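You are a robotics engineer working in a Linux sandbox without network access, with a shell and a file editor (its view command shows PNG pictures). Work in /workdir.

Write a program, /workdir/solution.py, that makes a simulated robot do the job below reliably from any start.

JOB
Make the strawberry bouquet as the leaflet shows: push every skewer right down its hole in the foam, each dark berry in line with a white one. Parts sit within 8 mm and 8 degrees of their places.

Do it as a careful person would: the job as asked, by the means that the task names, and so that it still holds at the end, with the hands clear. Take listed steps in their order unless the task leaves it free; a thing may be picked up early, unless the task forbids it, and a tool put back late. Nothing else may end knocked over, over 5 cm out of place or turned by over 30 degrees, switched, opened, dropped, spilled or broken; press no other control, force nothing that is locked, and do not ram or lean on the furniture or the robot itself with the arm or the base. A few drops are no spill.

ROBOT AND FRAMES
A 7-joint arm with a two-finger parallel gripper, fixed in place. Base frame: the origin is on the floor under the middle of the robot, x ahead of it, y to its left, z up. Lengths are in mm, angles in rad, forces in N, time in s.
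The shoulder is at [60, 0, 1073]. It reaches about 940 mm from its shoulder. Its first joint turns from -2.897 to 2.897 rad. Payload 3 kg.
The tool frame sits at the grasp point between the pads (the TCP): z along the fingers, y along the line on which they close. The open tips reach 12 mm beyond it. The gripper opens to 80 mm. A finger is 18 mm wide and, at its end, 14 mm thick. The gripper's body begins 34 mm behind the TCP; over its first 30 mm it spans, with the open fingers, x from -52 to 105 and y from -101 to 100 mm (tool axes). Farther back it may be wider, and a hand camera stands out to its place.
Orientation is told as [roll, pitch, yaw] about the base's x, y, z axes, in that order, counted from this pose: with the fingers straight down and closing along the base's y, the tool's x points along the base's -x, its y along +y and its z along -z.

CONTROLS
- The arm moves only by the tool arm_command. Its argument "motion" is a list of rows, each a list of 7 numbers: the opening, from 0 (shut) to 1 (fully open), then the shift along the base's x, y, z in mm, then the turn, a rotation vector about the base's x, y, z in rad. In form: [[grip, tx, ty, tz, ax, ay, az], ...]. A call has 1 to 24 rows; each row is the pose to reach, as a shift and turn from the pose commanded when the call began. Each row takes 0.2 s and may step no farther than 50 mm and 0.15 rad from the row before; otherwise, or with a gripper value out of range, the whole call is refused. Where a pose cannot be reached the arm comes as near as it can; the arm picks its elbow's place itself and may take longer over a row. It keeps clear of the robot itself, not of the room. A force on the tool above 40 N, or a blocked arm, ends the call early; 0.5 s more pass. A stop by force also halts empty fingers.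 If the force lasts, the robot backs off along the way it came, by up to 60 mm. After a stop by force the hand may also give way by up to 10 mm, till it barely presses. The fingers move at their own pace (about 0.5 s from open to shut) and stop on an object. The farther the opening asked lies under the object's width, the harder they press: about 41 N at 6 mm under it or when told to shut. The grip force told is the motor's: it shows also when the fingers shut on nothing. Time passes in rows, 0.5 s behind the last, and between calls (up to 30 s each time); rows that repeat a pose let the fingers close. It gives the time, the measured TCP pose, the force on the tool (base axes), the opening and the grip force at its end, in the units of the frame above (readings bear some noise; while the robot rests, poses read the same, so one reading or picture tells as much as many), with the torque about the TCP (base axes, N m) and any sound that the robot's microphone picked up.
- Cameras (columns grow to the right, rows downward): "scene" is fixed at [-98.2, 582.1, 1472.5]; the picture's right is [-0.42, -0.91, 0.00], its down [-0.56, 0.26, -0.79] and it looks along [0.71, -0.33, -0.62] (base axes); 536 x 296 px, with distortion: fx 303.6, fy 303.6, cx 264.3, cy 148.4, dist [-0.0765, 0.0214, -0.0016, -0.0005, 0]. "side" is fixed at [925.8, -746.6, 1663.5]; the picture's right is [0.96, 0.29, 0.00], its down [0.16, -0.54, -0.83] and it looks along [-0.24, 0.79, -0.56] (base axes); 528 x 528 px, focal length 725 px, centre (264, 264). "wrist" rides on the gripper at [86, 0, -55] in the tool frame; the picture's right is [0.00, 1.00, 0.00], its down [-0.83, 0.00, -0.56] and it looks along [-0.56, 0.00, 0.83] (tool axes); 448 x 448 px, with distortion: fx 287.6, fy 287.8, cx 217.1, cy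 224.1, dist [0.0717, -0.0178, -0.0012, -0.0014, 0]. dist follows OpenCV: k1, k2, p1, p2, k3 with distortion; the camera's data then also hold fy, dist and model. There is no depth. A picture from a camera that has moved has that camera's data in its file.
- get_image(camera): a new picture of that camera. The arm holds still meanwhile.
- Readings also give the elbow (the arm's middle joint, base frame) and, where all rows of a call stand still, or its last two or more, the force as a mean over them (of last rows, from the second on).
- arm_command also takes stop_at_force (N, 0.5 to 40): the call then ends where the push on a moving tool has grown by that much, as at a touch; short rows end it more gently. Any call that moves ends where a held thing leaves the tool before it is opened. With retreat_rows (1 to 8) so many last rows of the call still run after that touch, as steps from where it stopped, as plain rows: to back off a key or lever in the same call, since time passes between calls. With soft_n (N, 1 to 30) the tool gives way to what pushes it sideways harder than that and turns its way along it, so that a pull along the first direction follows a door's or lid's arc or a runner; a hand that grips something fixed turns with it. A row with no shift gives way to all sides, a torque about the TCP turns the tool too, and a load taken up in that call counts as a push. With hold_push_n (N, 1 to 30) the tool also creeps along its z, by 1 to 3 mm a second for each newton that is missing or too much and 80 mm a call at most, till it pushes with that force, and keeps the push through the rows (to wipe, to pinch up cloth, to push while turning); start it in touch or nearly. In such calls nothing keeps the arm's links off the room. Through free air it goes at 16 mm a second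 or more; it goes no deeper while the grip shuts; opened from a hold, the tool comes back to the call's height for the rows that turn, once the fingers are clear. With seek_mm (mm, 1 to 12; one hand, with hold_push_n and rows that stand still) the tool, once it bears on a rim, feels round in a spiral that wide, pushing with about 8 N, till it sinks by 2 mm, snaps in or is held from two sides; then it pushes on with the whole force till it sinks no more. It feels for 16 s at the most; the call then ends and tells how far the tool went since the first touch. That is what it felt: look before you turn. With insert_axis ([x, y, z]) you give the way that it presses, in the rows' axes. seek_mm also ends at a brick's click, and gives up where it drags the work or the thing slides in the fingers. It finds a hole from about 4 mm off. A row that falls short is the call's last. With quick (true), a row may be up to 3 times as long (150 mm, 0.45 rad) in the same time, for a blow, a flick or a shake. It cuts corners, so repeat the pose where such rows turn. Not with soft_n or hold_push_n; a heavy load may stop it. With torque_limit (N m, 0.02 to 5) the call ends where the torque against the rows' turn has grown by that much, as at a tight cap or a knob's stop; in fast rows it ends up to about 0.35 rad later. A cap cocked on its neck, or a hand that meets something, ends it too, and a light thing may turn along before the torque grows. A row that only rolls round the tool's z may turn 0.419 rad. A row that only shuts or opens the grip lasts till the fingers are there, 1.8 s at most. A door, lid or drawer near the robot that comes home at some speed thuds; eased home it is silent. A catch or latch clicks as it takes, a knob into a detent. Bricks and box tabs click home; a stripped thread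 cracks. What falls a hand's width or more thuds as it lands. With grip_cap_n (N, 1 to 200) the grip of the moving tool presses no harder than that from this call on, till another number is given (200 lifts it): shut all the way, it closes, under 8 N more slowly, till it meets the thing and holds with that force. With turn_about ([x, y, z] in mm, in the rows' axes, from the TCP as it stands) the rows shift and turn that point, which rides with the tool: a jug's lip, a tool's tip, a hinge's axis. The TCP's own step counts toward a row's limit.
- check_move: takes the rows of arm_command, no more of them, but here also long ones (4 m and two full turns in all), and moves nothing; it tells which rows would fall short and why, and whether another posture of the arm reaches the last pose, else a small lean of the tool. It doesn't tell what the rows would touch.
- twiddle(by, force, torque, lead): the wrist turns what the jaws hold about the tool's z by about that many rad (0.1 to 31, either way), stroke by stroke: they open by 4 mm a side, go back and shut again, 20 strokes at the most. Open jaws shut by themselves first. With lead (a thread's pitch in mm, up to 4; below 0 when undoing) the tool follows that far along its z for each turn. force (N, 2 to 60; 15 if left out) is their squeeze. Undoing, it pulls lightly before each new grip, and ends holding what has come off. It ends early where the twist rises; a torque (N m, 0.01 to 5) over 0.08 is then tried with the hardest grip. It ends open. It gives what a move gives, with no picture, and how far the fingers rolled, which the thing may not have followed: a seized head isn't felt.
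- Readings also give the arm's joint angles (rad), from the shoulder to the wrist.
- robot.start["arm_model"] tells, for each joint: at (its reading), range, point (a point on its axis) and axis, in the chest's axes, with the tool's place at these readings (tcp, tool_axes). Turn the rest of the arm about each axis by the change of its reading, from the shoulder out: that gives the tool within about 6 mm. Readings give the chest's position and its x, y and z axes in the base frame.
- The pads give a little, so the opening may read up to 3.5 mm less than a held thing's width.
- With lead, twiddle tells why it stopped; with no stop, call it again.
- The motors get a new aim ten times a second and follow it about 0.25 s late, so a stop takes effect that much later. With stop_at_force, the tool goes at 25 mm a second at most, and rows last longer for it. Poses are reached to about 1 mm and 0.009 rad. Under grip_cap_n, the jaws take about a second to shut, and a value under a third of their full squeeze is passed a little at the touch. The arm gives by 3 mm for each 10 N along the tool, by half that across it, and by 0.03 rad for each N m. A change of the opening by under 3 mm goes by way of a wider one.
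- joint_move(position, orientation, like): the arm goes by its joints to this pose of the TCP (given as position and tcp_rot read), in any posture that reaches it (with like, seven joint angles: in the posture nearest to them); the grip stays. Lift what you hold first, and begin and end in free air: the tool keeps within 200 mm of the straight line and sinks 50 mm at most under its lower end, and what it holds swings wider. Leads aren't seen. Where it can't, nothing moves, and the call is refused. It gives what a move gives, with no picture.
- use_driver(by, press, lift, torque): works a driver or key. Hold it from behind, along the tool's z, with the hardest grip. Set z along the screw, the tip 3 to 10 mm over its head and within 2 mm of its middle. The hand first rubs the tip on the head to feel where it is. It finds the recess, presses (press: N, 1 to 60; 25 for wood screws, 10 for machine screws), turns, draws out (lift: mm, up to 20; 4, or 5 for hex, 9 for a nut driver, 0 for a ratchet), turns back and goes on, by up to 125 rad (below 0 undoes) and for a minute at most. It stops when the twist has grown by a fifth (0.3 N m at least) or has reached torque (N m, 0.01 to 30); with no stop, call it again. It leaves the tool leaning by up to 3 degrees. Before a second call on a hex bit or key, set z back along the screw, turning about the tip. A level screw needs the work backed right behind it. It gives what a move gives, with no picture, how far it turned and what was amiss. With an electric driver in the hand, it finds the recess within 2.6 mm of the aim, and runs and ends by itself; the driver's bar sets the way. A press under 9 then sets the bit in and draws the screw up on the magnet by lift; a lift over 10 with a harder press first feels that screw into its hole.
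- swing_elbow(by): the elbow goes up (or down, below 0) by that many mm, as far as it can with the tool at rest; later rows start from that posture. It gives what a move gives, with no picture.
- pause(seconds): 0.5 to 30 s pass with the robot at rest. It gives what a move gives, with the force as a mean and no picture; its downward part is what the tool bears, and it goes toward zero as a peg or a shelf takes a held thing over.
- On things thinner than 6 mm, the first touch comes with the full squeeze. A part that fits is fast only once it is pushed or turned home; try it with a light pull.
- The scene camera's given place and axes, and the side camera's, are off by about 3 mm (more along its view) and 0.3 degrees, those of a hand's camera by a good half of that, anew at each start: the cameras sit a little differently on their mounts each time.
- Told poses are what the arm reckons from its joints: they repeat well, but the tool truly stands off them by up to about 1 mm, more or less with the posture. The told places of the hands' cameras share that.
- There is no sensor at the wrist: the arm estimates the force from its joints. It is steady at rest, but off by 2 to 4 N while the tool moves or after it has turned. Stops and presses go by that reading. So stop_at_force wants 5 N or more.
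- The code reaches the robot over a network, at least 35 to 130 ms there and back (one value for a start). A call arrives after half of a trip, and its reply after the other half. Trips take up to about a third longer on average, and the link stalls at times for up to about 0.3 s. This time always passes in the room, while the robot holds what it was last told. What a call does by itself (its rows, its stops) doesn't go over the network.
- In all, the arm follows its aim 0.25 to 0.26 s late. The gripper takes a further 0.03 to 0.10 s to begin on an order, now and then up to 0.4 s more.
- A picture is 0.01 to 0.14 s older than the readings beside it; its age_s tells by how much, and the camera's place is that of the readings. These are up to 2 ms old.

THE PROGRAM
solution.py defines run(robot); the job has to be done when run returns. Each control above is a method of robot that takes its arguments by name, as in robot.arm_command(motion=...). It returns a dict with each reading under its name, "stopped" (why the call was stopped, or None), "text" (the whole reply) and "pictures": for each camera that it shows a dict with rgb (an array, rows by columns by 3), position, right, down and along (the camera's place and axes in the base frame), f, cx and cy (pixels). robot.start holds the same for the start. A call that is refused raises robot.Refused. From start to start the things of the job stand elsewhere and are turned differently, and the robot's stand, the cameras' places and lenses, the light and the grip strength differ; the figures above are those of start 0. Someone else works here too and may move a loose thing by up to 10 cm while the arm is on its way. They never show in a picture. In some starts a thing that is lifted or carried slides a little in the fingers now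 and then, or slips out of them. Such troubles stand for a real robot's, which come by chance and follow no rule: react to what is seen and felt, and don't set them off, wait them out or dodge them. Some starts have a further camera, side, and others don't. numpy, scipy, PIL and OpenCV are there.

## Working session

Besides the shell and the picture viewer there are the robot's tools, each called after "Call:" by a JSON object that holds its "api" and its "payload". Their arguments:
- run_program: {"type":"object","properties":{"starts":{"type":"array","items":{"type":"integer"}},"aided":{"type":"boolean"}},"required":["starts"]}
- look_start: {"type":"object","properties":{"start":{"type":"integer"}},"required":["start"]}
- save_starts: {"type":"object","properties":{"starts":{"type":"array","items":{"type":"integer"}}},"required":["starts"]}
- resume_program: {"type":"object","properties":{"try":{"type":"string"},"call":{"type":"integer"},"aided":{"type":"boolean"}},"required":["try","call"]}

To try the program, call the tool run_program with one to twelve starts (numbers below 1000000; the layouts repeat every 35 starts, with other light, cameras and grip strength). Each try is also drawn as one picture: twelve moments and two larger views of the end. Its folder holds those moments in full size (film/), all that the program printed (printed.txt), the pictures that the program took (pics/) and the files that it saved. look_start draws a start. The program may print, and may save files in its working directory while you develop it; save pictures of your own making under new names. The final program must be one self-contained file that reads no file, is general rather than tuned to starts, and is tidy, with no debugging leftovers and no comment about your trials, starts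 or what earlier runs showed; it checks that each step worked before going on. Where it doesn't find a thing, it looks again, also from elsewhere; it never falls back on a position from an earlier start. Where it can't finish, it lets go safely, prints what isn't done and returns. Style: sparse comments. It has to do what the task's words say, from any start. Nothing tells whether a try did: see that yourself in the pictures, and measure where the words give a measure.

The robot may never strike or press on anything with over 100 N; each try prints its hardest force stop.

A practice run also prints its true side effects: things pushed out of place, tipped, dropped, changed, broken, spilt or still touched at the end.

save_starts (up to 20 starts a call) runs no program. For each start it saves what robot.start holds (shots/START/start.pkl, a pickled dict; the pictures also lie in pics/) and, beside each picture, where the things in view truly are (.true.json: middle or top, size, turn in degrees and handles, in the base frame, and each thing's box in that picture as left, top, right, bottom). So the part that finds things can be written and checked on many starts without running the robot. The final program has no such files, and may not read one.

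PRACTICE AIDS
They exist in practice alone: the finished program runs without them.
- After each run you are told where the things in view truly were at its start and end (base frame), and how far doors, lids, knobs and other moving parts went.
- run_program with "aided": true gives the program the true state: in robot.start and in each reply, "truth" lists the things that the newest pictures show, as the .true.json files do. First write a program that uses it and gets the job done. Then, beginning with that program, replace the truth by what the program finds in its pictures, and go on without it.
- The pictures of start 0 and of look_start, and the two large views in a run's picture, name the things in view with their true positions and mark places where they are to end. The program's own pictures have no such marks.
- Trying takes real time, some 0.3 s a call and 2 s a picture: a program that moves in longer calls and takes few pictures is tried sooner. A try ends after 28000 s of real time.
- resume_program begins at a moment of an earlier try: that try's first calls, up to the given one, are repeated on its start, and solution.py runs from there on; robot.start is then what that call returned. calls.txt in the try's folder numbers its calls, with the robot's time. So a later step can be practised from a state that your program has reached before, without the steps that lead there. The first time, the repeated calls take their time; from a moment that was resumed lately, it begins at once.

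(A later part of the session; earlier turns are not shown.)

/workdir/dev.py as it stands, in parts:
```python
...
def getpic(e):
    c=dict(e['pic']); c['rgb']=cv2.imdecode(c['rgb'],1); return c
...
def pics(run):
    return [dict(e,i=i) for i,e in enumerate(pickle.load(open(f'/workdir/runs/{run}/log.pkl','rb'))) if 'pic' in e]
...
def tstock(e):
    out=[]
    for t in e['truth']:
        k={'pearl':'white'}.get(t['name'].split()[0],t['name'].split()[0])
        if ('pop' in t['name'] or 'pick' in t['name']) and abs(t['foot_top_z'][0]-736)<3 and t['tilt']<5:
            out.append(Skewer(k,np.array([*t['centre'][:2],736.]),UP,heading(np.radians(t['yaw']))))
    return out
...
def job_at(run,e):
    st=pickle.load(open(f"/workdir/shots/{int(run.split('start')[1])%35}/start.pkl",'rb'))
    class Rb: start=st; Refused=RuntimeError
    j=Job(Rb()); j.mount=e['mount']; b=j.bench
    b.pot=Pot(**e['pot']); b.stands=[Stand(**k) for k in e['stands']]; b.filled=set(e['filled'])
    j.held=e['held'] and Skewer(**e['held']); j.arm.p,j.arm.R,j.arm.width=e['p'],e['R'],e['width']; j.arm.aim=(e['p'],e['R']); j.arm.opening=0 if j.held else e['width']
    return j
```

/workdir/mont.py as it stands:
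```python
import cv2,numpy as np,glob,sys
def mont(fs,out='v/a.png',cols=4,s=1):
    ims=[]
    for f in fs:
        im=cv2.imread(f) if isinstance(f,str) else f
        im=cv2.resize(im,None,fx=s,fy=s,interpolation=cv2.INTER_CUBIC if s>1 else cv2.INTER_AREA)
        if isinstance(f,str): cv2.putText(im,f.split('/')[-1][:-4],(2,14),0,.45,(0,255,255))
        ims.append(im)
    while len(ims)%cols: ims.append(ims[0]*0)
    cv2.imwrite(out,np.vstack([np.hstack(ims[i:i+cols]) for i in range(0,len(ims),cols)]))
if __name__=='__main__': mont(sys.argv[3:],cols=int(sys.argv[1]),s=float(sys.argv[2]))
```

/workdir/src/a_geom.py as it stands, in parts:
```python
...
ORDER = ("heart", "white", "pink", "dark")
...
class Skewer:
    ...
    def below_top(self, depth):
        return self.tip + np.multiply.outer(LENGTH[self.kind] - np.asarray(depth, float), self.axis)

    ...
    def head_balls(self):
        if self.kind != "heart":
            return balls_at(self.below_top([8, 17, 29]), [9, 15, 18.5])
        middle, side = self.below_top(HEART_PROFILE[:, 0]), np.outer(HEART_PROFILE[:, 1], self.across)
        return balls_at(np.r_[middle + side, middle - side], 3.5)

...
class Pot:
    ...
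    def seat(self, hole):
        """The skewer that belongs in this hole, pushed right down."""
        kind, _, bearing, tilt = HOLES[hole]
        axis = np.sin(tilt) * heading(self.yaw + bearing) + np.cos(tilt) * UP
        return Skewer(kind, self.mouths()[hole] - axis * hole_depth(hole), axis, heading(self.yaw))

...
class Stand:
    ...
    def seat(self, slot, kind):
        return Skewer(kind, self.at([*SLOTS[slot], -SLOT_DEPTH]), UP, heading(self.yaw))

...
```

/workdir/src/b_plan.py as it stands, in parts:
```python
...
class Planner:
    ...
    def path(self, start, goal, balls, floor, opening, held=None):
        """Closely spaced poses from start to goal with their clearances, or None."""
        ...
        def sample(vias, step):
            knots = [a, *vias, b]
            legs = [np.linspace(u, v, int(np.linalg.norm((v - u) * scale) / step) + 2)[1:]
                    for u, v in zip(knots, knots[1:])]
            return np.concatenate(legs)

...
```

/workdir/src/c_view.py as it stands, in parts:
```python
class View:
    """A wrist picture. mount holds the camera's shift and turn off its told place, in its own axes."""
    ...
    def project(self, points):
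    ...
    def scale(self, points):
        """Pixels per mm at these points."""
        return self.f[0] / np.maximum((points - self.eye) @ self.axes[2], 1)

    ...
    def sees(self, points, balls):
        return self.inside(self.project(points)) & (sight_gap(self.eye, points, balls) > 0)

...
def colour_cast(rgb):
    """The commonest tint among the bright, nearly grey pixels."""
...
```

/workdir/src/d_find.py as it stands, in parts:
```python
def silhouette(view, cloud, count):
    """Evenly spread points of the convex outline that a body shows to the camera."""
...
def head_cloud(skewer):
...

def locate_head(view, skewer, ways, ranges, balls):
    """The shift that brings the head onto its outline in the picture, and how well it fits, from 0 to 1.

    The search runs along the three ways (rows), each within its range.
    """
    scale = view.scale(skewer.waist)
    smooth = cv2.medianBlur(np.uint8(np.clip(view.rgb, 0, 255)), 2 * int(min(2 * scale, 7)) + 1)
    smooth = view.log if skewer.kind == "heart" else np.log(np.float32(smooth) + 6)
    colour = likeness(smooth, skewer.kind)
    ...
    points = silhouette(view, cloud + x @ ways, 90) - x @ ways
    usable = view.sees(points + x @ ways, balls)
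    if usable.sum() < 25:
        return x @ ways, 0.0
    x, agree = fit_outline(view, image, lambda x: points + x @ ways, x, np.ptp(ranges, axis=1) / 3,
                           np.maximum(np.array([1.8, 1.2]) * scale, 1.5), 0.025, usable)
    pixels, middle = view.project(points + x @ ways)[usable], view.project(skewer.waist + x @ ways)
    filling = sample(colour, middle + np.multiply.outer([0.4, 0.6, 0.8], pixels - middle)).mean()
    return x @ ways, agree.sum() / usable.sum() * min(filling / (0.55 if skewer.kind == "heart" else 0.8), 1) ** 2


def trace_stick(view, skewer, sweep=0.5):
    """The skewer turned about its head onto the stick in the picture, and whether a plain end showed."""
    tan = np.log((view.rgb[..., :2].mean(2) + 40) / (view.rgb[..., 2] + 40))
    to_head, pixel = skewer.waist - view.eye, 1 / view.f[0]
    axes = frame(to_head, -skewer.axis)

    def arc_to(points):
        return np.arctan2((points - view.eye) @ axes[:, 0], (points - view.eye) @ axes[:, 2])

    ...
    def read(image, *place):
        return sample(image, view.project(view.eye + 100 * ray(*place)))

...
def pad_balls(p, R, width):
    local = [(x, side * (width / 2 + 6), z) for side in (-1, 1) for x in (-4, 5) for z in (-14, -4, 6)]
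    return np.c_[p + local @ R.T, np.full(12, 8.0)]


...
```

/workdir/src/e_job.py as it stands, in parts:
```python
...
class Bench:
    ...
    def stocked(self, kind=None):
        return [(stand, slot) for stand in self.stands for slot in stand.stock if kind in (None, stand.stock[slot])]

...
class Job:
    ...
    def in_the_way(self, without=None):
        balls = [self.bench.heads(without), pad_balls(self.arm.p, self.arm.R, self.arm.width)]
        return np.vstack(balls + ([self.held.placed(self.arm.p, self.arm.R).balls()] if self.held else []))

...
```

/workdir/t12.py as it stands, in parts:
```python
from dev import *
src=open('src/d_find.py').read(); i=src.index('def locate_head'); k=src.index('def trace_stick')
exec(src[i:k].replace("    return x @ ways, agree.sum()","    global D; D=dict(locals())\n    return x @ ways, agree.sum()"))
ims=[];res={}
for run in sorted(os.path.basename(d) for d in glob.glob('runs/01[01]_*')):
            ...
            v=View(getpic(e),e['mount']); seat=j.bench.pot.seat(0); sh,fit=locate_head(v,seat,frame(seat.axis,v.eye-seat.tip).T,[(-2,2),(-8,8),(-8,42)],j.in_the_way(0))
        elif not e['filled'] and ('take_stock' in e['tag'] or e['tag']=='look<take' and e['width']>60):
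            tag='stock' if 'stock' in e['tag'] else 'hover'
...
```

Call:
{"api": "run_program", "payload": {"starts": [11,12,13,14,15,16,17,19,20,21,22,23], "aided": true}}

```text
start 11: the program ran to its end; ended at 502 s after 340 calls; force stops 0; side effects: none; picture: runs/013_start11/film.png
truly, at the start (base frame, mm): weighted tin planter pot middle [621.0, 353.0, 799.0], turned -68.0 degrees; heart pick middle [838.0, 88.0, 857.0], turned -57.0 degrees; pearl berry pop middle [367.0, 560.0, 837.0], turned -22.0 degrees; pearl berry pop middle [506.0, 503.0, 837.0], turned -22.0 degrees; pearl berry pop middle [810.0, 204.0, 837.0], turned -57.0 degrees; pearl berry pop middle [892.0, 78.0, 837.0], turned -57.0 degrees; pink berry pop middle [337.0, 486.0, 819.0], turned -22.0 degrees; dark berry pop middle [784.0, 98.0, 819.0], turned -57.0 degrees; pink berry pop middle [406.0, 458.0, 819.0], turned -22.0 degrees; dark berry pop middle [743.0, 161.0, 819.0], turned -57.0 degrees; pink berry pop middle [476.0, 429.0, 819.0], turned -22.0 degrees; dark berry pop middle [436.0, 532.0, 819.0], turned -22.0 degrees; pink berry pop middle [824.0, 35.0, 819.0], turned -57.0 degrees; dark berry pop middle [851.0, 141.0, 819.0], turned -57.0 degrees
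truly, at the end (base frame, mm): weighted tin planter pot middle [621.0, 353.0, 799.0], turned -68.0 degrees; heart pick middle [623.0, 353.0, 933.0], turned -68.0 degrees; pearl berry pop middle [659.0, 337.0, 909.0], turned -90.0 degrees; pearl berry pop middle [605.0, 315.0, 909.0], turned -16.0 degrees; pearl berry pop middle [636.0, 390.0, 909.0], turned -65.0 degrees; pearl berry pop middle [583.0, 369.0, 909.0], turned -60.0 degrees; pink berry pop middle [560.0, 328.0, 886.0], turned -137.0 degrees; dark berry pop middle [595.0, 292.0, 886.0], turned -53.0 degrees; pink berry pop middle [596.0, 414.0, 886.0], turned -14.0 degrees; dark berry pop middle [561.0, 379.0, 886.0], turned 60.0 degrees; pink berry pop middle [646.0, 292.0, 886.0], turned 69.0 degrees; dark berry pop middle [682.0, 327.0, 886.0], turned -102.0 degrees; pink berry pop middle [681.0, 378.0, 886.0], turned -60.0 degrees; dark berry pop middle [647.0, 413.0, 886.0], turned -34.0 degrees
truly, parts that move: pink treat box lid flap turns from 90 (shut) to 0 (open) degrees: 0 at the start, 0 to 0 on the way, 0 at the end; light switch rocker turns from -7 (shut) to 7 (open) degrees: 7 at the start, 7 to 7 on the way, 7 at the end
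The bouquet is finished.

start 12: the program crashed; ended at 379 s after 259 calls; force stops 0; side effects: none; picture: runs/013_start12/film.png
truly, at the start (base frame, mm): weighted tin planter pot middle [631.0, 272.0, 799.0], turned -14.0 degrees; heart pick middle [757.0, 4.0, 857.0], turned -42.0 degrees; pearl berry pop middle [412.0, 483.0, 837.0], turned -63.0 degrees; pearl berry pop middle [479.0, 349.0, 837.0], turned -63.0 degrees; pearl berry pop middle [699.0, 109.0, 837.0], turned -42.0 degrees; pearl berry pop middle [811.0, 9.0, 837.0], turned -42.0 degrees; pink berry pop middle [341.0, 447.0, 819.0], turned -63.0 degrees; dark berry pop middle [702.0, 0.0, 819.0], turned -42.0 degrees; pink berry pop middle [374.0, 380.0, 819.0], turned -63.0 degrees; dark berry pop middle [646.0, 50.0, 819.0], turned -42.0 degrees; pink berry pop middle [408.0, 313.0, 819.0], turned -63.0 degrees; dark berry pop middle [446.0, 416.0, 819.0], turned -63.0 degrees; pink berry pop middle [757.0, -50.0, 819.0], turned -42.0 degrees; dark berry pop middle [755.0, 59.0, 819.0], turned -42.0 degrees; drying stand middle [728.0, 30.0, 753.0], turned -42.0 degrees
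truly, at the end (base frame, mm): weighted tin planter pot middle [631.0, 272.0, 799.0], turned -14.0 degrees; heart pick middle [633.0, 273.0, 933.0], turned -14.0 degrees; pearl berry pop middle [652.0, 236.0, 909.0], turned -84.0 degrees; pearl berry pop middle [610.0, 307.0, 909.0], turned -60.0 degrees; pearl berry pop middle [666.0, 293.0, 909.0], turned -36.0 degrees; pearl berry pop middle [596.0, 251.0, 909.0], turned -74.0 degrees; pink berry pop middle [695.0, 256.0, 886.0], turned 5.0 degrees; dark berry pop middle [575.0, 238.0, 886.0], turned 68.0 degrees; pink berry pop middle [615.0, 208.0, 886.0], turned -82.0 degrees; dark berry pop middle [646.0, 50.0, 819.0], turned -42.0 degrees; pink berry pop middle [647.0, 335.0, 886.0], turned -104.0 degrees; dark berry pop middle [446.0, 416.0, 819.0], turned -63.0 degrees; pink berry pop middle [567.0, 288.0, 886.0], turned 122.0 degrees; dark berry pop middle [753.0, 60.0, 819.0], turned -32.0 degrees; drying stand middle [728.0, 30.0, 753.0], turned -42.0 degrees; pink treat box lid flap middle [998.0, -121.0, 731.0], turned to 0.0 degrees (shut 90.0, open 0.0)
truly, parts that move: pink treat box lid flap turns from 90 (shut) to 0 (open) degrees: 0 at the start, 0 to 0 on the way, 0 at the end
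Traceback (most recent call last):
  File "solution.py", line 1517, in run
    try: _run(R())
         ~~~~^^^^^
  File "solution.py", line 1438, in run
    job.build()
    ~~~~~~~~~^^
  File "solution.py", line 1421, in build
    self.take(place, held, spin)
    ~~~~~~~~~^^^^^^^^^^^^^^^^^^^
  File "solution.py", line 1174, in take
    self.expect(self.slide(p, R, target, (0, LIFT), 10))
    ~~~~~~~~~~~^^^^^^^^^^^^^^^^^^^^^^^^^^^^^^^^^^^^^^^^^
  File "solution.py", line 1008, in expect
    raise Setback(f"the {kind} skewer left the fingers")
          ~~~~~~~^^^^^^^^^^^^^^^^^^^^^^^^^^^^^^^^^^^^^^^
  File "solution.py", line 1515, in si
    def si(e,*a): Exception.__init__(e,*a); say('!! SETBACK',*a,stack(),S['truth'] and [(t['name'][:4],t['centre'],t['tilt']) for t in S['truth'] if t['tilt']>35])
                                                                                                                                                     ~^^^^^^^^
KeyError: 'tilt'

start 13: the program ran to its end; ended at 473 s after 322 calls; force stops 0; side effects: none; picture: runs/013_start13/film.png
truly, at the start (base frame, mm): weighted tin planter pot middle [663.0, 317.0, 799.0], turned -27.0 degrees; heart pick middle [854.0, 45.0, 857.0], turned -36.0 degrees; pearl berry pop middle [409.0, 537.0, 837.0], turned -54.0 degrees; pearl berry pop middle [498.0, 416.0, 837.0], turned -54.0 degrees; pearl berry pop middle [787.0, 145.0, 837.0], turned -36.0 degrees; pearl berry pop middle [907.0, 56.0, 837.0], turned -36.0 degrees; pink berry pop middle [345.0, 490.0, 819.0], turned -54.0 degrees; dark berry pop middle [799.0, 36.0, 819.0], turned -36.0 degrees; pink berry pop middle [389.0, 430.0, 819.0], turned -54.0 degrees; dark berry pop middle [739.0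, 81.0, 819.0], turned -36.0 degrees; pink berry pop middle [433.0, 369.0, 819.0], turned -54.0 degrees; dark berry pop middle [454.0, 477.0, 819.0], turned -54.0 degrees; pink berry pop middle [860.0, -9.0, 819.0], turned -36.0 degrees; dark berry pop middle [847.0, 100.0, 819.0], turned -36.0 degrees; drying stand middle [422.0, 454.0, 753.0], turned -54.0 degrees
truly, at the end (base frame, mm): weighted tin planter pot middle [663.0, 317.0, 799.0], turned -27.0 degrees; heart pick middle [662.0, 318.0, 933.0], turned -26.0 degrees; pearl berry pop middle [651.0, 356.0, 909.0], turned -86.0 degrees; pearl berry pop middle [702.0, 331.0, 909.0], turned -87.0 degrees; pearl berry pop middle [624.0, 306.0, 909.0], turned -87.0 degrees; pearl berry pop middle [676.0, 278.0, 909.0], turned 5.0 degrees; pink berry pop middle [634.0, 259.0, 886.0], turned -95.0 degrees; dark berry pop middle [684.0, 255.0, 886.0], turned 63.0 degrees; pink berry pop middle [605.0, 347.0, 886.0], turned -144.0 degrees; dark berry pop middle [643.0, 380.0, 886.0], turned 26.0 degrees; pink berry pop middle [693.0, 376.0, 886.0], turned -157.0 degrees; dark berry pop middle [726.0, 338.0, 886.0], turned -159.0 degrees; pink berry pop middle [722.0, 288.0, 886.0], turned 7.0 degrees; dark berry pop middle [601.0, 297.0, 886.0], turned 102.0 degrees
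truly, parts that move: pink treat box lid flap turns from 90 (shut) to 0 (open) degrees: 0 at the start, 0 to 0 on the way, 0 at the end
The bouquet is finished.

start 14: the program crashed; ended at 414 s after 277 calls; force stops 0; side effects: none; picture: runs/013_start14/film.png
truly, at the start (base frame, mm): weighted tin planter pot middle [651.0, 312.0, 799.0], turned -46.0 degrees; heart pick middle [802.0, 35.0, 857.0], turned -9.0 degrees; pearl berry pop middle [348.0, 501.0, 837.0], turned -36.0 degrees; pearl berry pop middle [470.0, 413.0, 837.0], turned -36.0 degrees; pearl berry pop middle [696.0, 92.0, 837.0], turned -9.0 degrees; pearl berry pop middle [845.0, 69.0, 837.0], turned -9.0 degrees; pink berry pop middle [301.0, 436.0, 819.0], turned -36.0 degrees; dark berry pop middle [758.0, 2.0, 819.0], turned -9.0 degrees; pink berry pop middle [362.0, 392.0, 819.0], turned -36.0 degrees; dark berry pop middle [684.0, 14.0, 819.0], turned -9.0 degrees; pink berry pop middle [423.0, 349.0, 819.0], turned -36.0 degrees; dark berry pop middle [409.0, 457.0, 819.0], turned -36.0 degrees; pink berry pop middle [832.0, -10.0, 819.0], turned -9.0 degrees; dark berry pop middle [770.0, 81.0, 819.0], turned -9.0 degrees
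truly, at the end (base frame, mm): weighted tin planter pot middle [652.0, 312.0, 799.0], turned -46.0 degrees; heart pick middle [652.0, 315.0, 933.0], turned -46.0 degrees; pearl berry pop middle [653.0, 353.0, 909.0], turned -65.0 degrees; pearl berry pop middle [651.0, 271.0, 909.0], turned -5.0 degrees; pearl berry pop middle [693.0, 310.0, 909.0], turned -2.0 degrees; pearl berry pop middle [611.0, 314.0, 909.0], turned 3.0 degrees; pink berry pop middle [605.0, 266.0, 886.0], turned -115.0 degrees; dark berry pop middle [758.0, 2.0, 819.0], turned -9.0 degrees; pink berry pop middle [606.0, 360.0, 886.0], turned -3.0 degrees; dark berry pop middle [682.0, 14.0, 819.0], turned -27.0 degrees; pink berry pop middle [700.0, 357.0, 886.0], turned -155.0 degrees; dark berry pop middle [717.0, 310.0, 886.0], turned -115.0 degrees; pink berry pop middle [697.0, 264.0, 886.0], turned 93.0 degrees; dark berry pop middle [770.0, 81.0, 819.0], turned -9.0 degrees; drying stand middle [763.0, 41.0, 753.0], turned -9.0 degrees; pink treat box lid flap middle [998.0, -121.0, 731.0], turned to 0.0 degrees (shut 90.0, open 0.0)
truly, parts that move: pink treat box lid flap turns from 90 (shut) to 0 (open) degrees: 0 at the start, 0 to 0 on the way, 0 at the end
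Setback: the white skewer left the fingers.
Traceback (most recent call last):
  File "solution.py", line 1517, in run
    try: _run(R())
         ~~~~^^^^^
  File "solution.py", line 1438, in run
    job.build()
    ~~~~~~~~~^^
  File "solution.py", line 1421, in build
    self.take(place, held, spin)
    ~~~~~~~~~^^^^^^^^^^^^^^^^^^^
  File "solution.py", line 1174, in take
    self.expect(self.slide(p, R, target, (0, LIFT), 10))
    ~~~~~~~~~~~^^^^^^^^^^^^^^^^^^^^^^^^^^^^^^^^^^^^^^^^^
  File "solution.py", line 1008, in expect
    raise Setback(f"the {kind} skewer left the fingers")
          ~~~~~~~^^^^^^^^^^^^^^^^^^^^^^^^^^^^^^^^^^^^^^^
  File "solution.py", line 1515, in si
    def si(e,*a): Exception.__init__(e,*a); say('!! SETBACK',*a,stack(),S['truth'] and [(t['name'][:4],t['centre'],t['tilt']) for t in S['truth'] if t['tilt']>35])
                                                                                                                                                     ~^^^^^^^^
KeyError: 'tilt'

start 15: the program ran to its end; ended at 470 s after 332 calls; force stops 0; side effects: none; picture: runs/013_start15/film.png
truly, at the start (base frame, mm): weighted tin planter pot middle [642.0, 339.0, 799.0], turned -46.0 degrees; heart pick middle [834.0, 29.0, 857.0], turned -49.0 degrees; pearl berry pop middle [317.0, 487.0, 837.0], turned -41.0 degrees; pearl berry pop middle [431.0, 389.0, 837.0], turned -41.0 degrees; pearl berry pop middle [789.0, 140.0, 837.0], turned -49.0 degrees; pearl berry pop middle [888.0, 27.0, 837.0], turned -49.0 degrees; pink berry pop middle [265.0, 426.0, 819.0], turned -41.0 degrees; dark berry pop middle [778.0, 31.0, 819.0], turned -49.0 degrees; pink berry pop middle [322.0, 377.0, 819.0], turned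 -41.0 degrees; dark berry pop middle [729.0, 88.0, 819.0], turned -49.0 degrees; pink berry pop middle [379.0, 328.0, 819.0], turned -41.0 degrees; dark berry pop middle [374.0, 438.0, 819.0], turned -41.0 degrees; pink berry pop middle [828.0, -25.0, 819.0], turned -49.0 degrees; dark berry pop middle [839.0, 84.0, 819.0], turned -49.0 degrees
truly, at the end (base frame, mm): weighted tin planter pot middle [642.0, 339.0, 799.0], turned -46.0 degrees; heart pick middle [645.0, 337.0, 933.0], turned -46.0 degrees; pearl berry pop middle [643.0, 380.0, 909.0], turned -74.0 degrees; pearl berry pop middle [683.0, 338.0, 909.0], turned -78.0 degrees; pearl berry pop middle [601.0, 339.0, 909.0], turned -37.0 degrees; pearl berry pop middle [641.0, 297.0, 909.0], turned -15.0 degrees; pink berry pop middle [596.0, 293.0, 886.0], turned -114.0 degrees; dark berry pop middle [708.0, 338.0, 886.0], turned -85.0 degrees; pink berry pop middle [688.0, 291.0, 886.0], turned -13.0 degrees; dark berry pop middle [643.0, 404.0, 886.0], turned -32.0 degrees; pink berry pop middle [596.0, 386.0, 886.0], turned -14.0 degrees; dark berry pop middle [577.0, 340.0, 886.0], turned 34.0 degrees; pink berry pop middle [689.0, 384.0, 886.0], turned -136.0 degrees; dark berry pop middle [642.0, 273.0, 886.0], turned -2.0 degrees
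truly, parts that move: pink treat box lid flap turns from 90 (shut) to 0 (open) degrees: 0 at the start, 0 to 0 on the way, 0 at the end; light switch rocker turns from -7 (shut) to 7 (open) degrees: 7 at the start, 7 to 7 on the way, 7 at the end
The bouquet is finished.

start 16: the program ran to its end; ended at 515 s after 338 calls; force stops 0; side effects: none; picture: runs/013_start16/film.png
truly, at the start (base frame, mm): weighted tin planter pot middle [606.0, 302.0, 799.0], turned -27.0 degrees; heart pick middle [706.0, 26.0, 857.0], turned -40.0 degrees; pearl berry pop middle [395.0, 580.0, 837.0], turned -27.0 degrees; pearl berry pop middle [529.0, 513.0, 837.0], turned -27.0 degrees; pearl berry pop middle [645.0, 129.0, 837.0], turned -40.0 degrees; pearl berry pop middle [760.0, 33.0, 837.0], turned -40.0 degrees; pink berry pop middle [359.0, 509.0, 819.0], turned -27.0 degrees; dark berry pop middle [651.0, 19.0, 819.0], turned -40.0 degrees; pink berry pop middle [426.0, 475.0, 819.0], turned -27.0 degrees; dark berry pop middle [594.0, 68.0, 819.0], turned -40.0 degrees; pink berry pop middle [493.0, 441.0, 819.0], turned -27.0 degrees; dark berry pop middle [462.0, 547.0, 819.0], turned -27.0 degrees; pink berry pop middle [709.0, -29.0, 819.0], turned -40.0 degrees; dark berry pop middle [703.0, 81.0, 819.0], turned -40.0 degrees; drying stand middle [676.0, 50.0, 753.0], turned -40.0 degrees
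truly, at the end (base frame, mm): weighted tin planter pot middle [606.0, 303.0, 799.0], turned -27.0 degrees; heart pick middle [607.0, 300.0, 933.0], turned -27.0 degrees; pearl berry pop middle [619.0, 263.0, 909.0], turned -66.0 degrees; pearl berry pop middle [645.0, 315.0, 909.0], turned -49.0 degrees; pearl berry pop middle [594.0, 342.0, 909.0], turned -16.0 degrees; pearl berry pop middle [567.0, 290.0, 909.0], turned -87.0 degrees; pink berry pop middle [665.0, 272.0, 886.0], turned 26.0 degrees; dark berry pop middle [626.0, 240.0, 886.0], turned 4.0 degrees; pink berry pop middle [637.0, 361.0, 886.0], turned -65.0 degrees; dark berry pop middle [544.0, 282.0, 886.0], turned 130.0 degrees; pink berry pop middle [548.0, 333.0, 886.0], turned -118.0 degrees; dark berry pop middle [669.0, 323.0, 886.0], turned -112.0 degrees; pink berry pop middle [577.0, 244.0, 886.0], turned -45.0 degrees; dark berry pop middle [586.0, 365.0, 886.0], turned 19.0 degrees
truly, parts that move: pink treat box lid flap turns from 90 (shut) to 0 (open) degrees: 0 at the start, 0 to 0 on the way, 0 at the end
The bouquet is finished.

start 17: the program ran to its end; ended at 506 s after 327 calls; force stops 0; side effects: none; picture: runs/013_start17/film.png
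truly, at the start (base frame, mm): weighted tin planter pot middle [638.0, 329.0, 799.0], turned -34.0 degrees; heart pick middle [785.0, -2.0, 857.0], turned -74.0 degrees; pearl berry pop middle [395.0, 536.0, 837.0], turned -37.0 degrees; pearl berry pop middle [515.0, 446.0, 837.0], turned -37.0 degrees; pearl berry pop middle [793.0, 118.0, 837.0], turned -74.0 degrees; pearl berry pop middle [834.0, -27.0, 837.0], turned -74.0 degrees; pink berry pop middle [347.0, 472.0, 819.0], turned -37.0 degrees; dark berry pop middle [737.0, 24.0, 819.0], turned -74.0 degrees; pink berry pop middle [407.0, 427.0, 819.0], turned -37.0 degrees; dark berry pop middle [716.0, 96.0, 819.0], turned -74.0 degrees; pink berry pop middle [467.0, 382.0, 819.0], turned -37.0 degrees; dark berry pop middle [455.0, 491.0, 819.0], turned -37.0 degrees; pink berry pop middle [757.0, -48.0, 819.0], turned -74.0 degrees; dark berry pop middle [814.0, 46.0, 819.0], turned -74.0 degrees
truly, at the end (base frame, mm): weighted tin planter pot middle [638.0, 329.0, 799.0], turned -34.0 degrees; heart pick middle [636.0, 328.0, 933.0], turned -34.0 degrees; pearl berry pop middle [630.0, 369.0, 909.0], turned -63.0 degrees; pearl berry pop middle [679.0, 336.0, 909.0], turned -56.0 degrees; pearl berry pop middle [598.0, 321.0, 909.0], turned -134.0 degrees; pearl berry pop middle [646.0, 288.0, 909.0], turned 18.0 degrees; pink berry pop middle [584.0, 366.0, 886.0], turned 19.0 degrees; dark berry pop middle [703.0, 341.0, 886.0], turned -109.0 degrees; pink berry pop middle [602.0, 274.0, 886.0], turned -71.0 degrees; dark berry pop middle [651.0, 264.0, 886.0], turned -18.0 degrees; pink berry pop middle [693.0, 292.0, 886.0], turned 28.0 degrees; dark berry pop middle [626.0, 393.0, 886.0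], turned -19.0 degrees; pink berry pop middle [675.0, 383.0, 886.0], turned -129.0 degrees; dark berry pop middle [574.0, 317.0, 886.0], turned 66.0 degrees
truly, parts that move: pink treat box lid flap turns from 90 (shut) to 0 (open) degrees: 0 at the start, 0 to 0 on the way, 0 at the end; light switch rocker turns from -7 (shut) to 7 (open) degrees: 7 at the start, 7 to 7 on the way, 7 at the end
The bouquet is finished.

start 19: the program ran to its end; ended at 466 s after 326 calls; force stops 0; side effects: none; picture: runs/013_start19/film.png
truly, at the start (base frame, mm): weighted tin planter pot middle [613.0, 290.0, 799.0], turned -37.0 degrees; heart pick middle [715.0, 11.0, 857.0], turned -53.0 degrees; pearl berry pop middle [448.0, 579.0, 837.0], turned -75.0 degrees; pearl berry pop middle [487.0, 434.0, 837.0], turned -75.0 degrees; pearl berry pop middle [680.0, 125.0, 837.0], turned -53.0 degrees; pearl berry pop middle [769.0, 5.0, 837.0], turned -53.0 degrees; pink berry pop middle [371.0, 557.0, 819.0], turned -75.0 degrees; dark berry pop middle [660.0, 17.0, 819.0], turned -53.0 degrees; pink berry pop middle [391.0, 485.0, 819.0], turned -75.0 degrees; dark berry pop middle [616.0, 78.0, 819.0], turned -53.0 degrees; pink berry pop middle [411.0, 413.0, 819.0], turned -75.0 degrees; dark berry pop middle [468.0, 506.0, 819.0], turned -75.0 degrees; pink berry pop middle [705.0, -43.0, 819.0], turned -53.0 degrees; dark berry pop middle [724.0, 65.0, 819.0], turned -53.0 degrees
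truly, at the end (base frame, mm): weighted tin planter pot middle [614.0, 290.0, 799.0], turned -37.0 degrees; heart pick middle [614.0, 293.0, 933.0], turned -37.0 degrees; pearl berry pop middle [654.0, 296.0, 909.0], turned -106.0 degrees; pearl berry pop middle [620.0, 250.0, 909.0], turned -106.0 degrees; pearl berry pop middle [608.0, 331.0, 909.0], turned -55.0 degrees; pearl berry pop middle [573.0, 284.0, 909.0], turned -29.0 degrees; pink berry pop middle [653.0, 343.0, 886.0], turned -169.0 degrees; dark berry pop middle [678.0, 300.0, 886.0], turned -128.0 degrees; pink berry pop middle [666.0, 251.0, 886.0], turned -14.0 degrees; dark berry pop middle [604.0, 355.0, 886.0], turned -3.0 degrees; pink berry pop middle [561.0, 330.0, 886.0], turned -38.0 degrees; dark berry pop middle [549.0, 281.0, 886.0], turned 10.0 degrees; pink berry pop middle [575.0, 237.0, 886.0], turned -46.0 degrees; dark berry pop middle [623.0, 226.0, 886.0], turned 7.0 degrees
truly, parts that move: pink treat box lid flap turns from 90 (shut) to 0 (open) degrees: 0 at the start, 0 to 0 on the way, 0 at the end
The bouquet is finished.

start 20: the program ran to its end; ended at 508 s after 339 calls; force stops 0; side effects: none; picture: runs/013_start20/film.png
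truly, at the start (base frame, mm): weighted tin planter pot middle [650.0, 327.0, 799.0], turned -51.0 degrees; heart pick middle [803.0, 34.0, 857.0], turned -14.0 degrees; pearl berry pop middle [429.0, 637.0, 837.0], turned -38.0 degrees; pearl berry pop middle [547.0, 545.0, 837.0], turned -38.0 degrees; pearl berry pop middle [704.0, 100.0, 837.0], turned -14.0 degrees; pearl berry pop middle [849.0, 63.0, 837.0], turned -14.0 degrees; pink berry pop middle [380.0, 574.0, 819.0], turned -38.0 degrees; dark berry pop middle [757.0, 4.0, 819.0], turned -14.0 degrees; pink berry pop middle [439.0, 528.0, 819.0], turned -38.0 degrees; dark berry pop middle [684.0, 23.0, 819.0], turned -14.0 degrees; pink berry pop middle [498.0, 482.0, 819.0], turned -38.0 degrees; dark berry pop middle [488.0, 591.0, 819.0], turned -38.0 degrees; pink berry pop middle [829.0, -14.0, 819.0], turned -14.0 degrees; dark berry pop middle [776.0, 82.0, 819.0], turned -14.0 degrees
truly, at the end (base frame, mm): weighted tin planter pot middle [651.0, 327.0, 799.0], turned -51.0 degrees; heart pick middle [654.0, 327.0, 933.0], turned -51.0 degrees; pearl berry pop middle [691.0, 322.0, 909.0], turned -93.0 degrees; pearl berry pop middle [656.0, 368.0, 909.0], turned -60.0 degrees; pearl berry pop middle [646.0, 286.0, 909.0], turned 50.0 degrees; pearl berry pop middle [610.0, 331.0, 909.0], turned 3.0 degrees; pink berry pop middle [600.0, 285.0, 886.0], turned -119.0 degrees; dark berry pop middle [586.0, 334.0, 886.0], turned 123.0 degrees; pink berry pop middle [610.0, 378.0, 886.0], turned -173.0 degrees; dark berry pop middle [658.0, 392.0, 886.0], turned 7.0 degrees; pink berry pop middle [702.0, 368.0, 886.0], turned -138.0 degrees; dark berry pop middle [716.0, 320.0, 886.0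], turned -98.0 degrees; pink berry pop middle [692.0, 276.0, 886.0], turned 86.0 degrees; dark berry pop middle [644.0, 262.0, 886.0], turned 39.0 degrees
truly, parts that move: light switch rocker turns from -7 (shut) to 7 (open) degrees: 7 at the start, 7 to 7 on the way, 7 at the end; pink treat box lid flap turns from 90 (shut) to 0 (open) degrees: 0 at the start, 0 to 0 on the way, 0 at the end
The bouquet is finished.

start 21: the program ran to its end; ended at 472 s after 322 calls; force stops 0; side effects: none; picture: runs/013_start21/film.png
truly, at the start (base frame, mm): weighted tin planter pot middle [627.0, 272.0, 799.0], turned -74.0 degrees; heart pick middle [749.0, 17.0, 857.0], turned -48.0 degrees; pearl berry pop middle [483.0, 585.0, 837.0], turned -74.0 degrees; pearl berry pop middle [525.0, 441.0, 837.0], turned -74.0 degrees; pearl berry pop middle [702.0, 128.0, 837.0], turned -48.0 degrees; pearl berry pop middle [803.0, 17.0, 837.0], turned -48.0 degrees; pink berry pop middle [406.0, 563.0, 819.0], turned -74.0 degrees; dark berry pop middle [693.0, 19.0, 819.0], turned -48.0 degrees; pink berry pop middle [427.0, 491.0, 819.0], turned -74.0 degrees; dark berry pop middle [643.0, 74.0, 819.0], turned -48.0 degrees; pink berry pop middle [448.0, 419.0, 819.0], turned -74.0 degrees; dark berry pop middle [504.0, 513.0, 819.0], turned -74.0 degrees; pink berry pop middle [744.0, -37.0, 819.0], turned -48.0 degrees; dark berry pop middle [753.0, 72.0, 819.0], turned -48.0 degrees
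truly, at the end (base frame, mm): weighted tin planter pot middle [627.0, 272.0, 799.0], turned -74.0 degrees; heart pick middle [629.0, 275.0, 933.0], turned -73.0 degrees; pearl berry pop middle [647.0, 308.0, 909.0], turned -123.0 degrees; pearl berry pop middle [592.0, 293.0, 909.0], turned 26.0 degrees; pearl berry pop middle [608.0, 236.0, 909.0], turned -3.0 degrees; pearl berry pop middle [664.0, 253.0, 909.0], turned -55.0 degrees; pink berry pop middle [564.0, 254.0, 886.0], turned -152.0 degrees; dark berry pop middle [596.0, 215.0, 886.0], turned -58.0 degrees; pink berry pop middle [646.0, 209.0, 886.0], turned -51.0 degrees; dark berry pop middle [570.0, 304.0, 886.0], turned 45.0 degrees; pink berry pop middle [609.0, 336.0, 886.0], turned -75.0 degrees; dark berry pop middle [659.0, 330.0, 886.0], turned -79.0 degrees; pink berry pop middle [690.0, 291.0, 886.0], turned 164.0 degrees; dark berry pop middle [685.0, 241.0, 886.0], turned -134.0 degrees
truly, parts that move: pink treat box lid flap turns from 90 (shut) to 0 (open) degrees: 0 at the start, 0 to 0 on the way, 0 at the end
The bouquet is finished.

start 22: the program ran to its end; ended at 479 s after 326 calls; force stops 0; side effects: none; picture: runs/013_start22/film.png
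truly, at the start (base frame, mm): weighted tin planter pot middle [589.0, 332.0, 799.0], turned -35.0 degrees; heart pick middle [780.0, 3.0, 857.0], turned -42.0 degrees; pearl berry pop middle [378.0, 597.0, 837.0], turned -42.0 degrees; pearl berry pop middle [489.0, 497.0, 837.0], turned -42.0 degrees; pearl berry pop middle [722.0, 108.0, 837.0], turned -42.0 degrees; pearl berry pop middle [834.0, 8.0, 837.0], turned -42.0 degrees; pink berry pop middle [324.0, 537.0, 819.0], turned -42.0 degrees; dark berry pop middle [725.0, -2.0, 819.0], turned -42.0 degrees; pink berry pop middle [380.0, 487.0, 819.0], turned -42.0 degrees; dark berry pop middle [669.0, 49.0, 819.0], turned -42.0 degrees; pink berry pop middle [436.0, 437.0, 819.0], turned -42.0 degrees; dark berry pop middle [434.0, 547.0, 819.0], turned -42.0 degrees; pink berry pop middle [780.0, -52.0, 819.0], turned -42.0 degrees; dark berry pop middle [778.0, 58.0, 819.0], turned -42.0 degrees; drying stand middle [407.0, 517.0, 753.0], turned -42.0 degrees
truly, at the end (base frame, mm): weighted tin planter pot middle [590.0, 332.0, 799.0], turned -35.0 degrees; heart pick middle [589.0, 335.0, 933.0], turned -35.0 degrees; pearl berry pop middle [549.0, 327.0, 909.0], turned -156.0 degrees; pearl berry pop middle [597.0, 292.0, 909.0], turned -74.0 degrees; pearl berry pop middle [630.0, 340.0, 909.0], turned -27.0 degrees; pearl berry pop middle [583.0, 373.0, 909.0], turned -3.0 degrees; pink berry pop middle [536.0, 370.0, 886.0], turned -35.0 degrees; dark berry pop middle [654.0, 343.0, 887.0], turned -134.0 degrees; pink berry pop middle [643.0, 294.0, 886.0], turned -3.0 degrees; dark berry pop middle [525.0, 321.0, 886.0], turned 93.0 degrees; pink berry pop middle [627.0, 386.0, 886.0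], turned -102.0 degrees; dark berry pop middle [579.0, 397.0, 886.0], turned -29.0 degrees; pink berry pop middle [552.0, 278.0, 886.0], turned -45.0 degrees; dark berry pop middle [601.0, 267.0, 886.0], turned 18.0 degrees
truly, parts that move: pink treat box lid flap turns from 90 (shut) to 0 (open) degrees: 0 at the start, 0 to 0 on the way, 0 at the end
The bouquet is finished.

start 23: the program ran to its end; ended at 429 s after 298 calls; force stops 0; side effects: none; picture: runs/013_start23/film.png
truly, at the start (base frame, mm): weighted tin planter pot middle [631.0, 350.0, 799.0], turned -66.0 degrees; heart pick middle [775.0, 53.0, 857.0], turned -55.0 degrees; pearl berry pop middle [331.0, 519.0, 837.0], turned -34.0 degrees; pearl berry pop middle [456.0, 435.0, 837.0], turned -34.0 degrees; pearl berry pop middle [743.0, 168.0, 837.0], turned -55.0 degrees; pearl berry pop middle [829.0, 45.0, 837.0], turned -55.0 degrees; pink berry pop middle [287.0, 453.0, 819.0], turned -34.0 degrees; dark berry pop middle [721.0, 61.0, 819.0], turned -55.0 degrees; pink berry pop middle [349.0, 411.0, 819.0], turned -34.0 degrees; dark berry pop middle [678.0, 123.0, 819.0], turned -55.0 degrees; pink berry pop middle [411.0, 369.0, 819.0], turned -34.0 degrees; dark berry pop middle [394.0, 477.0, 819.0], turned -34.0 degrees; pink berry pop middle [763.0, 0.0, 819.0], turned -55.0 degrees; dark berry pop middle [786.0, 107.0, 819.0], turned -55.0 degrees; drying stand middle [372.0, 445.0, 753.0], turned -34.0 degrees
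truly, at the end (base frame, mm): weighted tin planter pot middle [631.0, 350.0, 799.0], turned -66.0 degrees; heart pick middle [634.0, 349.0, 933.0], turned -67.0 degrees; pearl berry pop middle [669.0, 334.0, 909.0], turned -99.0 degrees; pearl berry pop middle [616.0, 312.0, 909.0], turned -25.0 degrees; pearl berry pop middle [647.0, 388.0, 909.0], turned -55.0 degrees; pearl berry pop middle [593.0, 364.0, 909.0], turned -58.0 degrees; pink berry pop middle [571.0, 324.0, 886.0], turned -135.0 degrees; dark berry pop middle [721.0, 61.0, 819.0], turned -55.0 degrees; pink berry pop middle [657.0, 289.0, 886.0], turned -23.0 degrees; dark berry pop middle [678.0, 123.0, 819.0], turned -55.0 degrees; pink berry pop middle [605.0, 410.0, 886.0], turned -34.0 degrees; dark berry pop middle [394.0, 477.0, 819.0], turned -34.0 degrees; pink berry pop middle [691.0, 376.0, 886.0], turned -81.0 degrees; dark berry pop middle [786.0, 107.0, 819.0], turned -55.0 degrees
truly, parts that move: pink treat box lid flap turns from 90 (shut) to 0 (open) degrees: 0 at the start, 0 to 0 on the way, 0 at the end
Setback: the dark skewer is not in its slot.
Setback: the dark skewer is not in its slot.
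Setback: the dark skewer is not in its slot.
Setback: the dark skewer is not in its slot.
Setback: the dark skewer is not in its slot.
Not done: 4 dark not in the foam.
```

```bash
cd /workdir && sed -i "s/if t\['tilt'\]>35/if t.get('tilt',0)>35/" src/x_log.py && python3 rep.py 13 | grep -v "slide<press_down" | grep -v "not in its slot" | cut -c1-130; cat /tmp/t13.out; cat > t14.py <<'EOF'
from dev import *
src=open('src/d_find.py').read(); i=src.index('def locate_head'); k=src.index('def trace_stick')
exec(src[i:k].replace("    return x @ ways, agree.sum()","    global D; D=dict(locals())\n    return x @ ways, agree.sum()"))
run='013_start23'; E=[e for e in pics(run) if e['tag']=='look<take' and not e['held']]
ims=[]
for e in E[-5:-4]:
    j=job_at(run,e); v=View(getpic(e),e['mount']); pl=min(j.bench.stocked('dark'),key=lambda a:np.linalg.norm(a[0].seat(a[1],'dark').tip-e['p'])); seat=pl[0].seat(pl[1],'dark')
    print(locate_head(v,seat,np.eye(3),[(-9,9),(-9,9),(-.7,.7)],j.in_the_way(pl)),D['filling'],D['agree'].mean(),colour_cast(np.float32(getpic(e)['rgb'])))
    for d in (5,15,25,32):
        c=sample(D['smooth'],v.project(seat.below_top([d])))[0]; print(np.exp(c)-6,c[0]-c[1],c[1]-c[2])
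    ims+=[getpic(e)['rgb'][...,::-1],np.uint8(np.dstack([D['colour']*255]*3))]
mont(ims,cols=2)
EOF
python3 t14.py
```

```text
== runs/013_start11 501.6 OK worst 2.0 heart 0.0 [] | stages 13 unseen 6 jm 4 press 3
== runs/013_start12 378.6 BAD worst 191.7 heart 0.0 [('dark', [646.0, 50.0, 819.0], 1), ('dark', [446.0, 416.0, 819.0], 0), ('dark
   378.6 !! 259 arm_command slide<take [753.2, 56.7, 931.8] F [-1.2, -0.7, 2.5] w 0.0 stopped in row 7: the held thing left the to
   378.6 !! CRASH Traceback (most recent call last):
       def si(e,*a): Exception.__init__(e,*a); say('!! SETBACK',*a,stack(),S['truth'] and [(t['name'][:4],t['centre'],t['tilt']) f
== runs/013_start13 473.3 OK worst 1.9 heart 1.0 [] | stages 13 unseen 7 jm 1 press 2
== runs/013_start14 413.8 BAD worst 275.7 heart 0.0 [('dark', [758.0, 2.0, 819.0], 1), ('dark', [682.0, 14.0, 819.0], 1), ('dark',
   91.9 !! 58 arm_command go<look_at<watch_pot<insert [698.2, 93.1, 968.2] F [-1.3, 1.1, -0.8] w 0.0 stopped in row 1: the held th
   91.9 !! SETBACK the white skewer left the fingers expect<go<look_at<watch_pot<insert []
   413.8 !! 277 arm_command slide<take [685.8, 13.1, 933.0] F [1.9, -0.3, 1.2] w 0.0 stopped in row 7: the held thing left the too
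   413.8 !! CRASH Traceback (most recent call last):
       def si(e,*a): Exception.__init__(e,*a); say('!! SETBACK',*a,stack(),S['truth'] and [(t['name'][:4],t['centre'],t['tilt']) f
== runs/013_start15 469.7 OK worst 3.6 heart 0.0 [] | stages 13 unseen 11 jm 6 press 3
== runs/013_start16 514.6 OK worst 3.2 heart 0.0 [] | stages 19 unseen 10 jm 5 press 1
== runs/013_start17 506.1 OK worst 2.2 heart 0.0 [] | stages 13 unseen 6 jm 5 press 2
== runs/013_start19 466.1 OK worst 3.0 heart 0.0 [] | stages 13 unseen 6 jm 8 press 2
== runs/013_start20 508.3 OK worst 3.0 heart 0.0 [] | stages 17 unseen 8 jm 6 press 2
== runs/013_start21 472.4 OK worst 3.6 heart 1.0 [] | stages 13 unseen 8 jm 1 press 1
== runs/013_start22 479.0 OK worst 3.2 heart 0.0 [] | stages 13 unseen 6 jm 4 press 2
== runs/013_start23 428.6 BAD worst 263.5 heart -1.0 [('dark', [721.0, 61.0, 819.0], 1), ('dark', [678.0, 123.0, 819.0], 1), ('dar
44 92 8 pink-wp t0 g2.9
(array([-0.22, -0.06, -0.03]), np.float64(0.18059135807885063)) 0.36995843 0.8444444444444444 [1.05 1.03 0.92]
[65.   57.   61.87] 0.11954546 -0.07452154
[65.   54.89 56.  ] 0.1535821 -0.018036366
[65.  53.4 52. ] 0.17831469 0.023922443
[67.79 53.93 53.47] 0.20803213 0.007748127
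```

View /workdir/v/a.png

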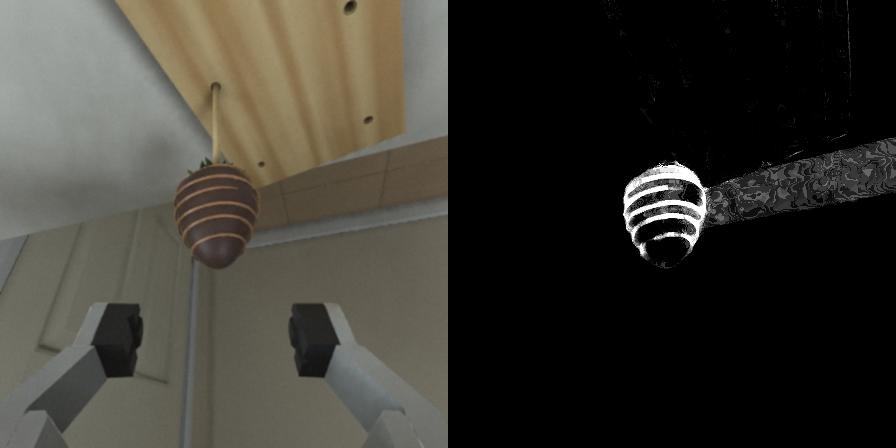

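```bash
cd /workdir && cat > t15.py <<'EOF'
from dev import *
from multiprocessing import Pool
def one(run):
    E=pics(run); out=[]
    casts=[np.log(colour_cast(cv2.GaussianBlur(np.float32(getpic(e)['rgb']),(0,0),.6))) for e in E]
    fixed=np.median([c for c,e in zip(casts,E) if 'survey' in e['tag']],0)
    for c,e in zip(casts,E):
        if e['held'] or len(e['stands'])<2: continue
        j=job_at(run,e); v=View(getpic(e),e['mount']); raw=getpic(e)['rgb']
        tag='hover' if e['tag']=='look<take' else 'close' if e['tag'].startswith('look<press') else 'far'
        T=dict(e,truth=[t for t in e['truth'] if 'tilt' in t]); K=tstock(T)+[j.bench.pot.seat(h) for h in e['filled']]
        for k in K:
            if np.linalg.norm(k.waist-e['p'])>(330 if tag=='far' else 66): continue
            B=np.vstack([pad_balls(e['p'],e['R'],e['width'])]+[o.head_balls() for o in K if o is not k])
            P=silhouette(v,head_cloud(k),24)
            if not v.sees(P,B).all(): continue
            m=v.project(k.waist); px=(m+np.multiply.outer([.3,.5,.7],v.project(P)-m)).reshape(-1,2)
            sm=cv2.medianBlur(raw,2*int(min(2*v.scale(k.waist),7))+1)
            out.append((run,e['n'],tag,k.kind,np.median(sample(np.float32(sm),px),0),c,fixed,np.percentile(raw.min(2),90)))
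    return out
if __name__=='__main__':
    R=sum(Pool(2).map(one,sorted(os.path.basename(d) for d in glob.glob('runs/01[013]_*'))),[]); pickle.dump(R,open('/tmp/col.pkl','wb'))
    for kind in ORDER:
      for tag in ('far','hover','close'):
        s=[]
        for idx in (5,6):
            L=np.array([np.log(r[4]/np.exp(r[idx])+6) for r in R if r[3]==kind and r[2]==tag]); red,yel=L[:,0]-L[:,1],L[:,1]-L[:,2]
            s.append(f'red {np.percentile(red,[0.5,50,99.5])} yel {np.percentile(yel,[0.5,50,99.5])}')
        print(kind,tag,len(L),' || '.join(s))
EOF
python3 t15.py
```

```text
heart far 228 red [0.01 0.84 1.15] yel [-0.21 -0.11  0.02] || red [0.01 0.84 1.15] yel [-0.2  -0.1   0.02]
heart hover 23 red [0.84 0.99 1.12] yel [-0.19 -0.14 -0.1 ] || red [0.84 0.99 1.12] yel [-0.18 -0.14 -0.1 ]
heart close 27 red [0.78 0.97 1.05] yel [-0.2  -0.15 -0.1 ] || red [0.78 0.97 1.06] yel [-0.2  -0.15 -0.1 ]
white far 957 red [-0.02  0.02  0.09] yel [-0.06 -0.01  0.05] || red [-0.01  0.02  0.09] yel [-0.05 -0.01  0.05]
white hover 97 red [-0.01  0.01  0.02] yel [-0.05 -0.02 -0.  ] || red [-0.01  0.01  0.03] yel [-0.05 -0.01  0.01]
white close 155 red [-0.01  0.01  0.07] yel [-0.05 -0.01  0.08] || red [-0.01  0.01  0.08] yel [-0.05 -0.01  0.08]
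pink far 1159 red [0.23 0.27 0.33] yel [-0.22 -0.16 -0.08] || red [0.23 0.27 0.33] yel [-0.2  -0.15 -0.08]
pink hover 93 red [0.26 0.29 0.35] yel [-0.2  -0.17 -0.08] || red [0.27 0.3  0.35] yel [-0.19 -0.16 -0.08]
pink close 71 red [0.26 0.31 0.35] yel [-0.18 -0.13 -0.06] || red [0.26 0.31 0.36] yel [-0.19 -0.12 -0.06]
dark far 1137 red [0.21 0.25 0.29] yel [0.07 0.14 0.2 ] || red [0.21 0.25 0.29] yel [0.07 0.14 0.2 ]
dark hover 85 red [0.18 0.23 0.27] yel [-0.    0.08  0.14] || red [0.21 0.24 0.28] yel [0.04 0.09 0.15]
dark close 18 red [0.22 0.24 0.29] yel [0.09 0.12 0.18] || red [0.23 0.25 0.31] yel [0.11 0.15 0.2 ]
```

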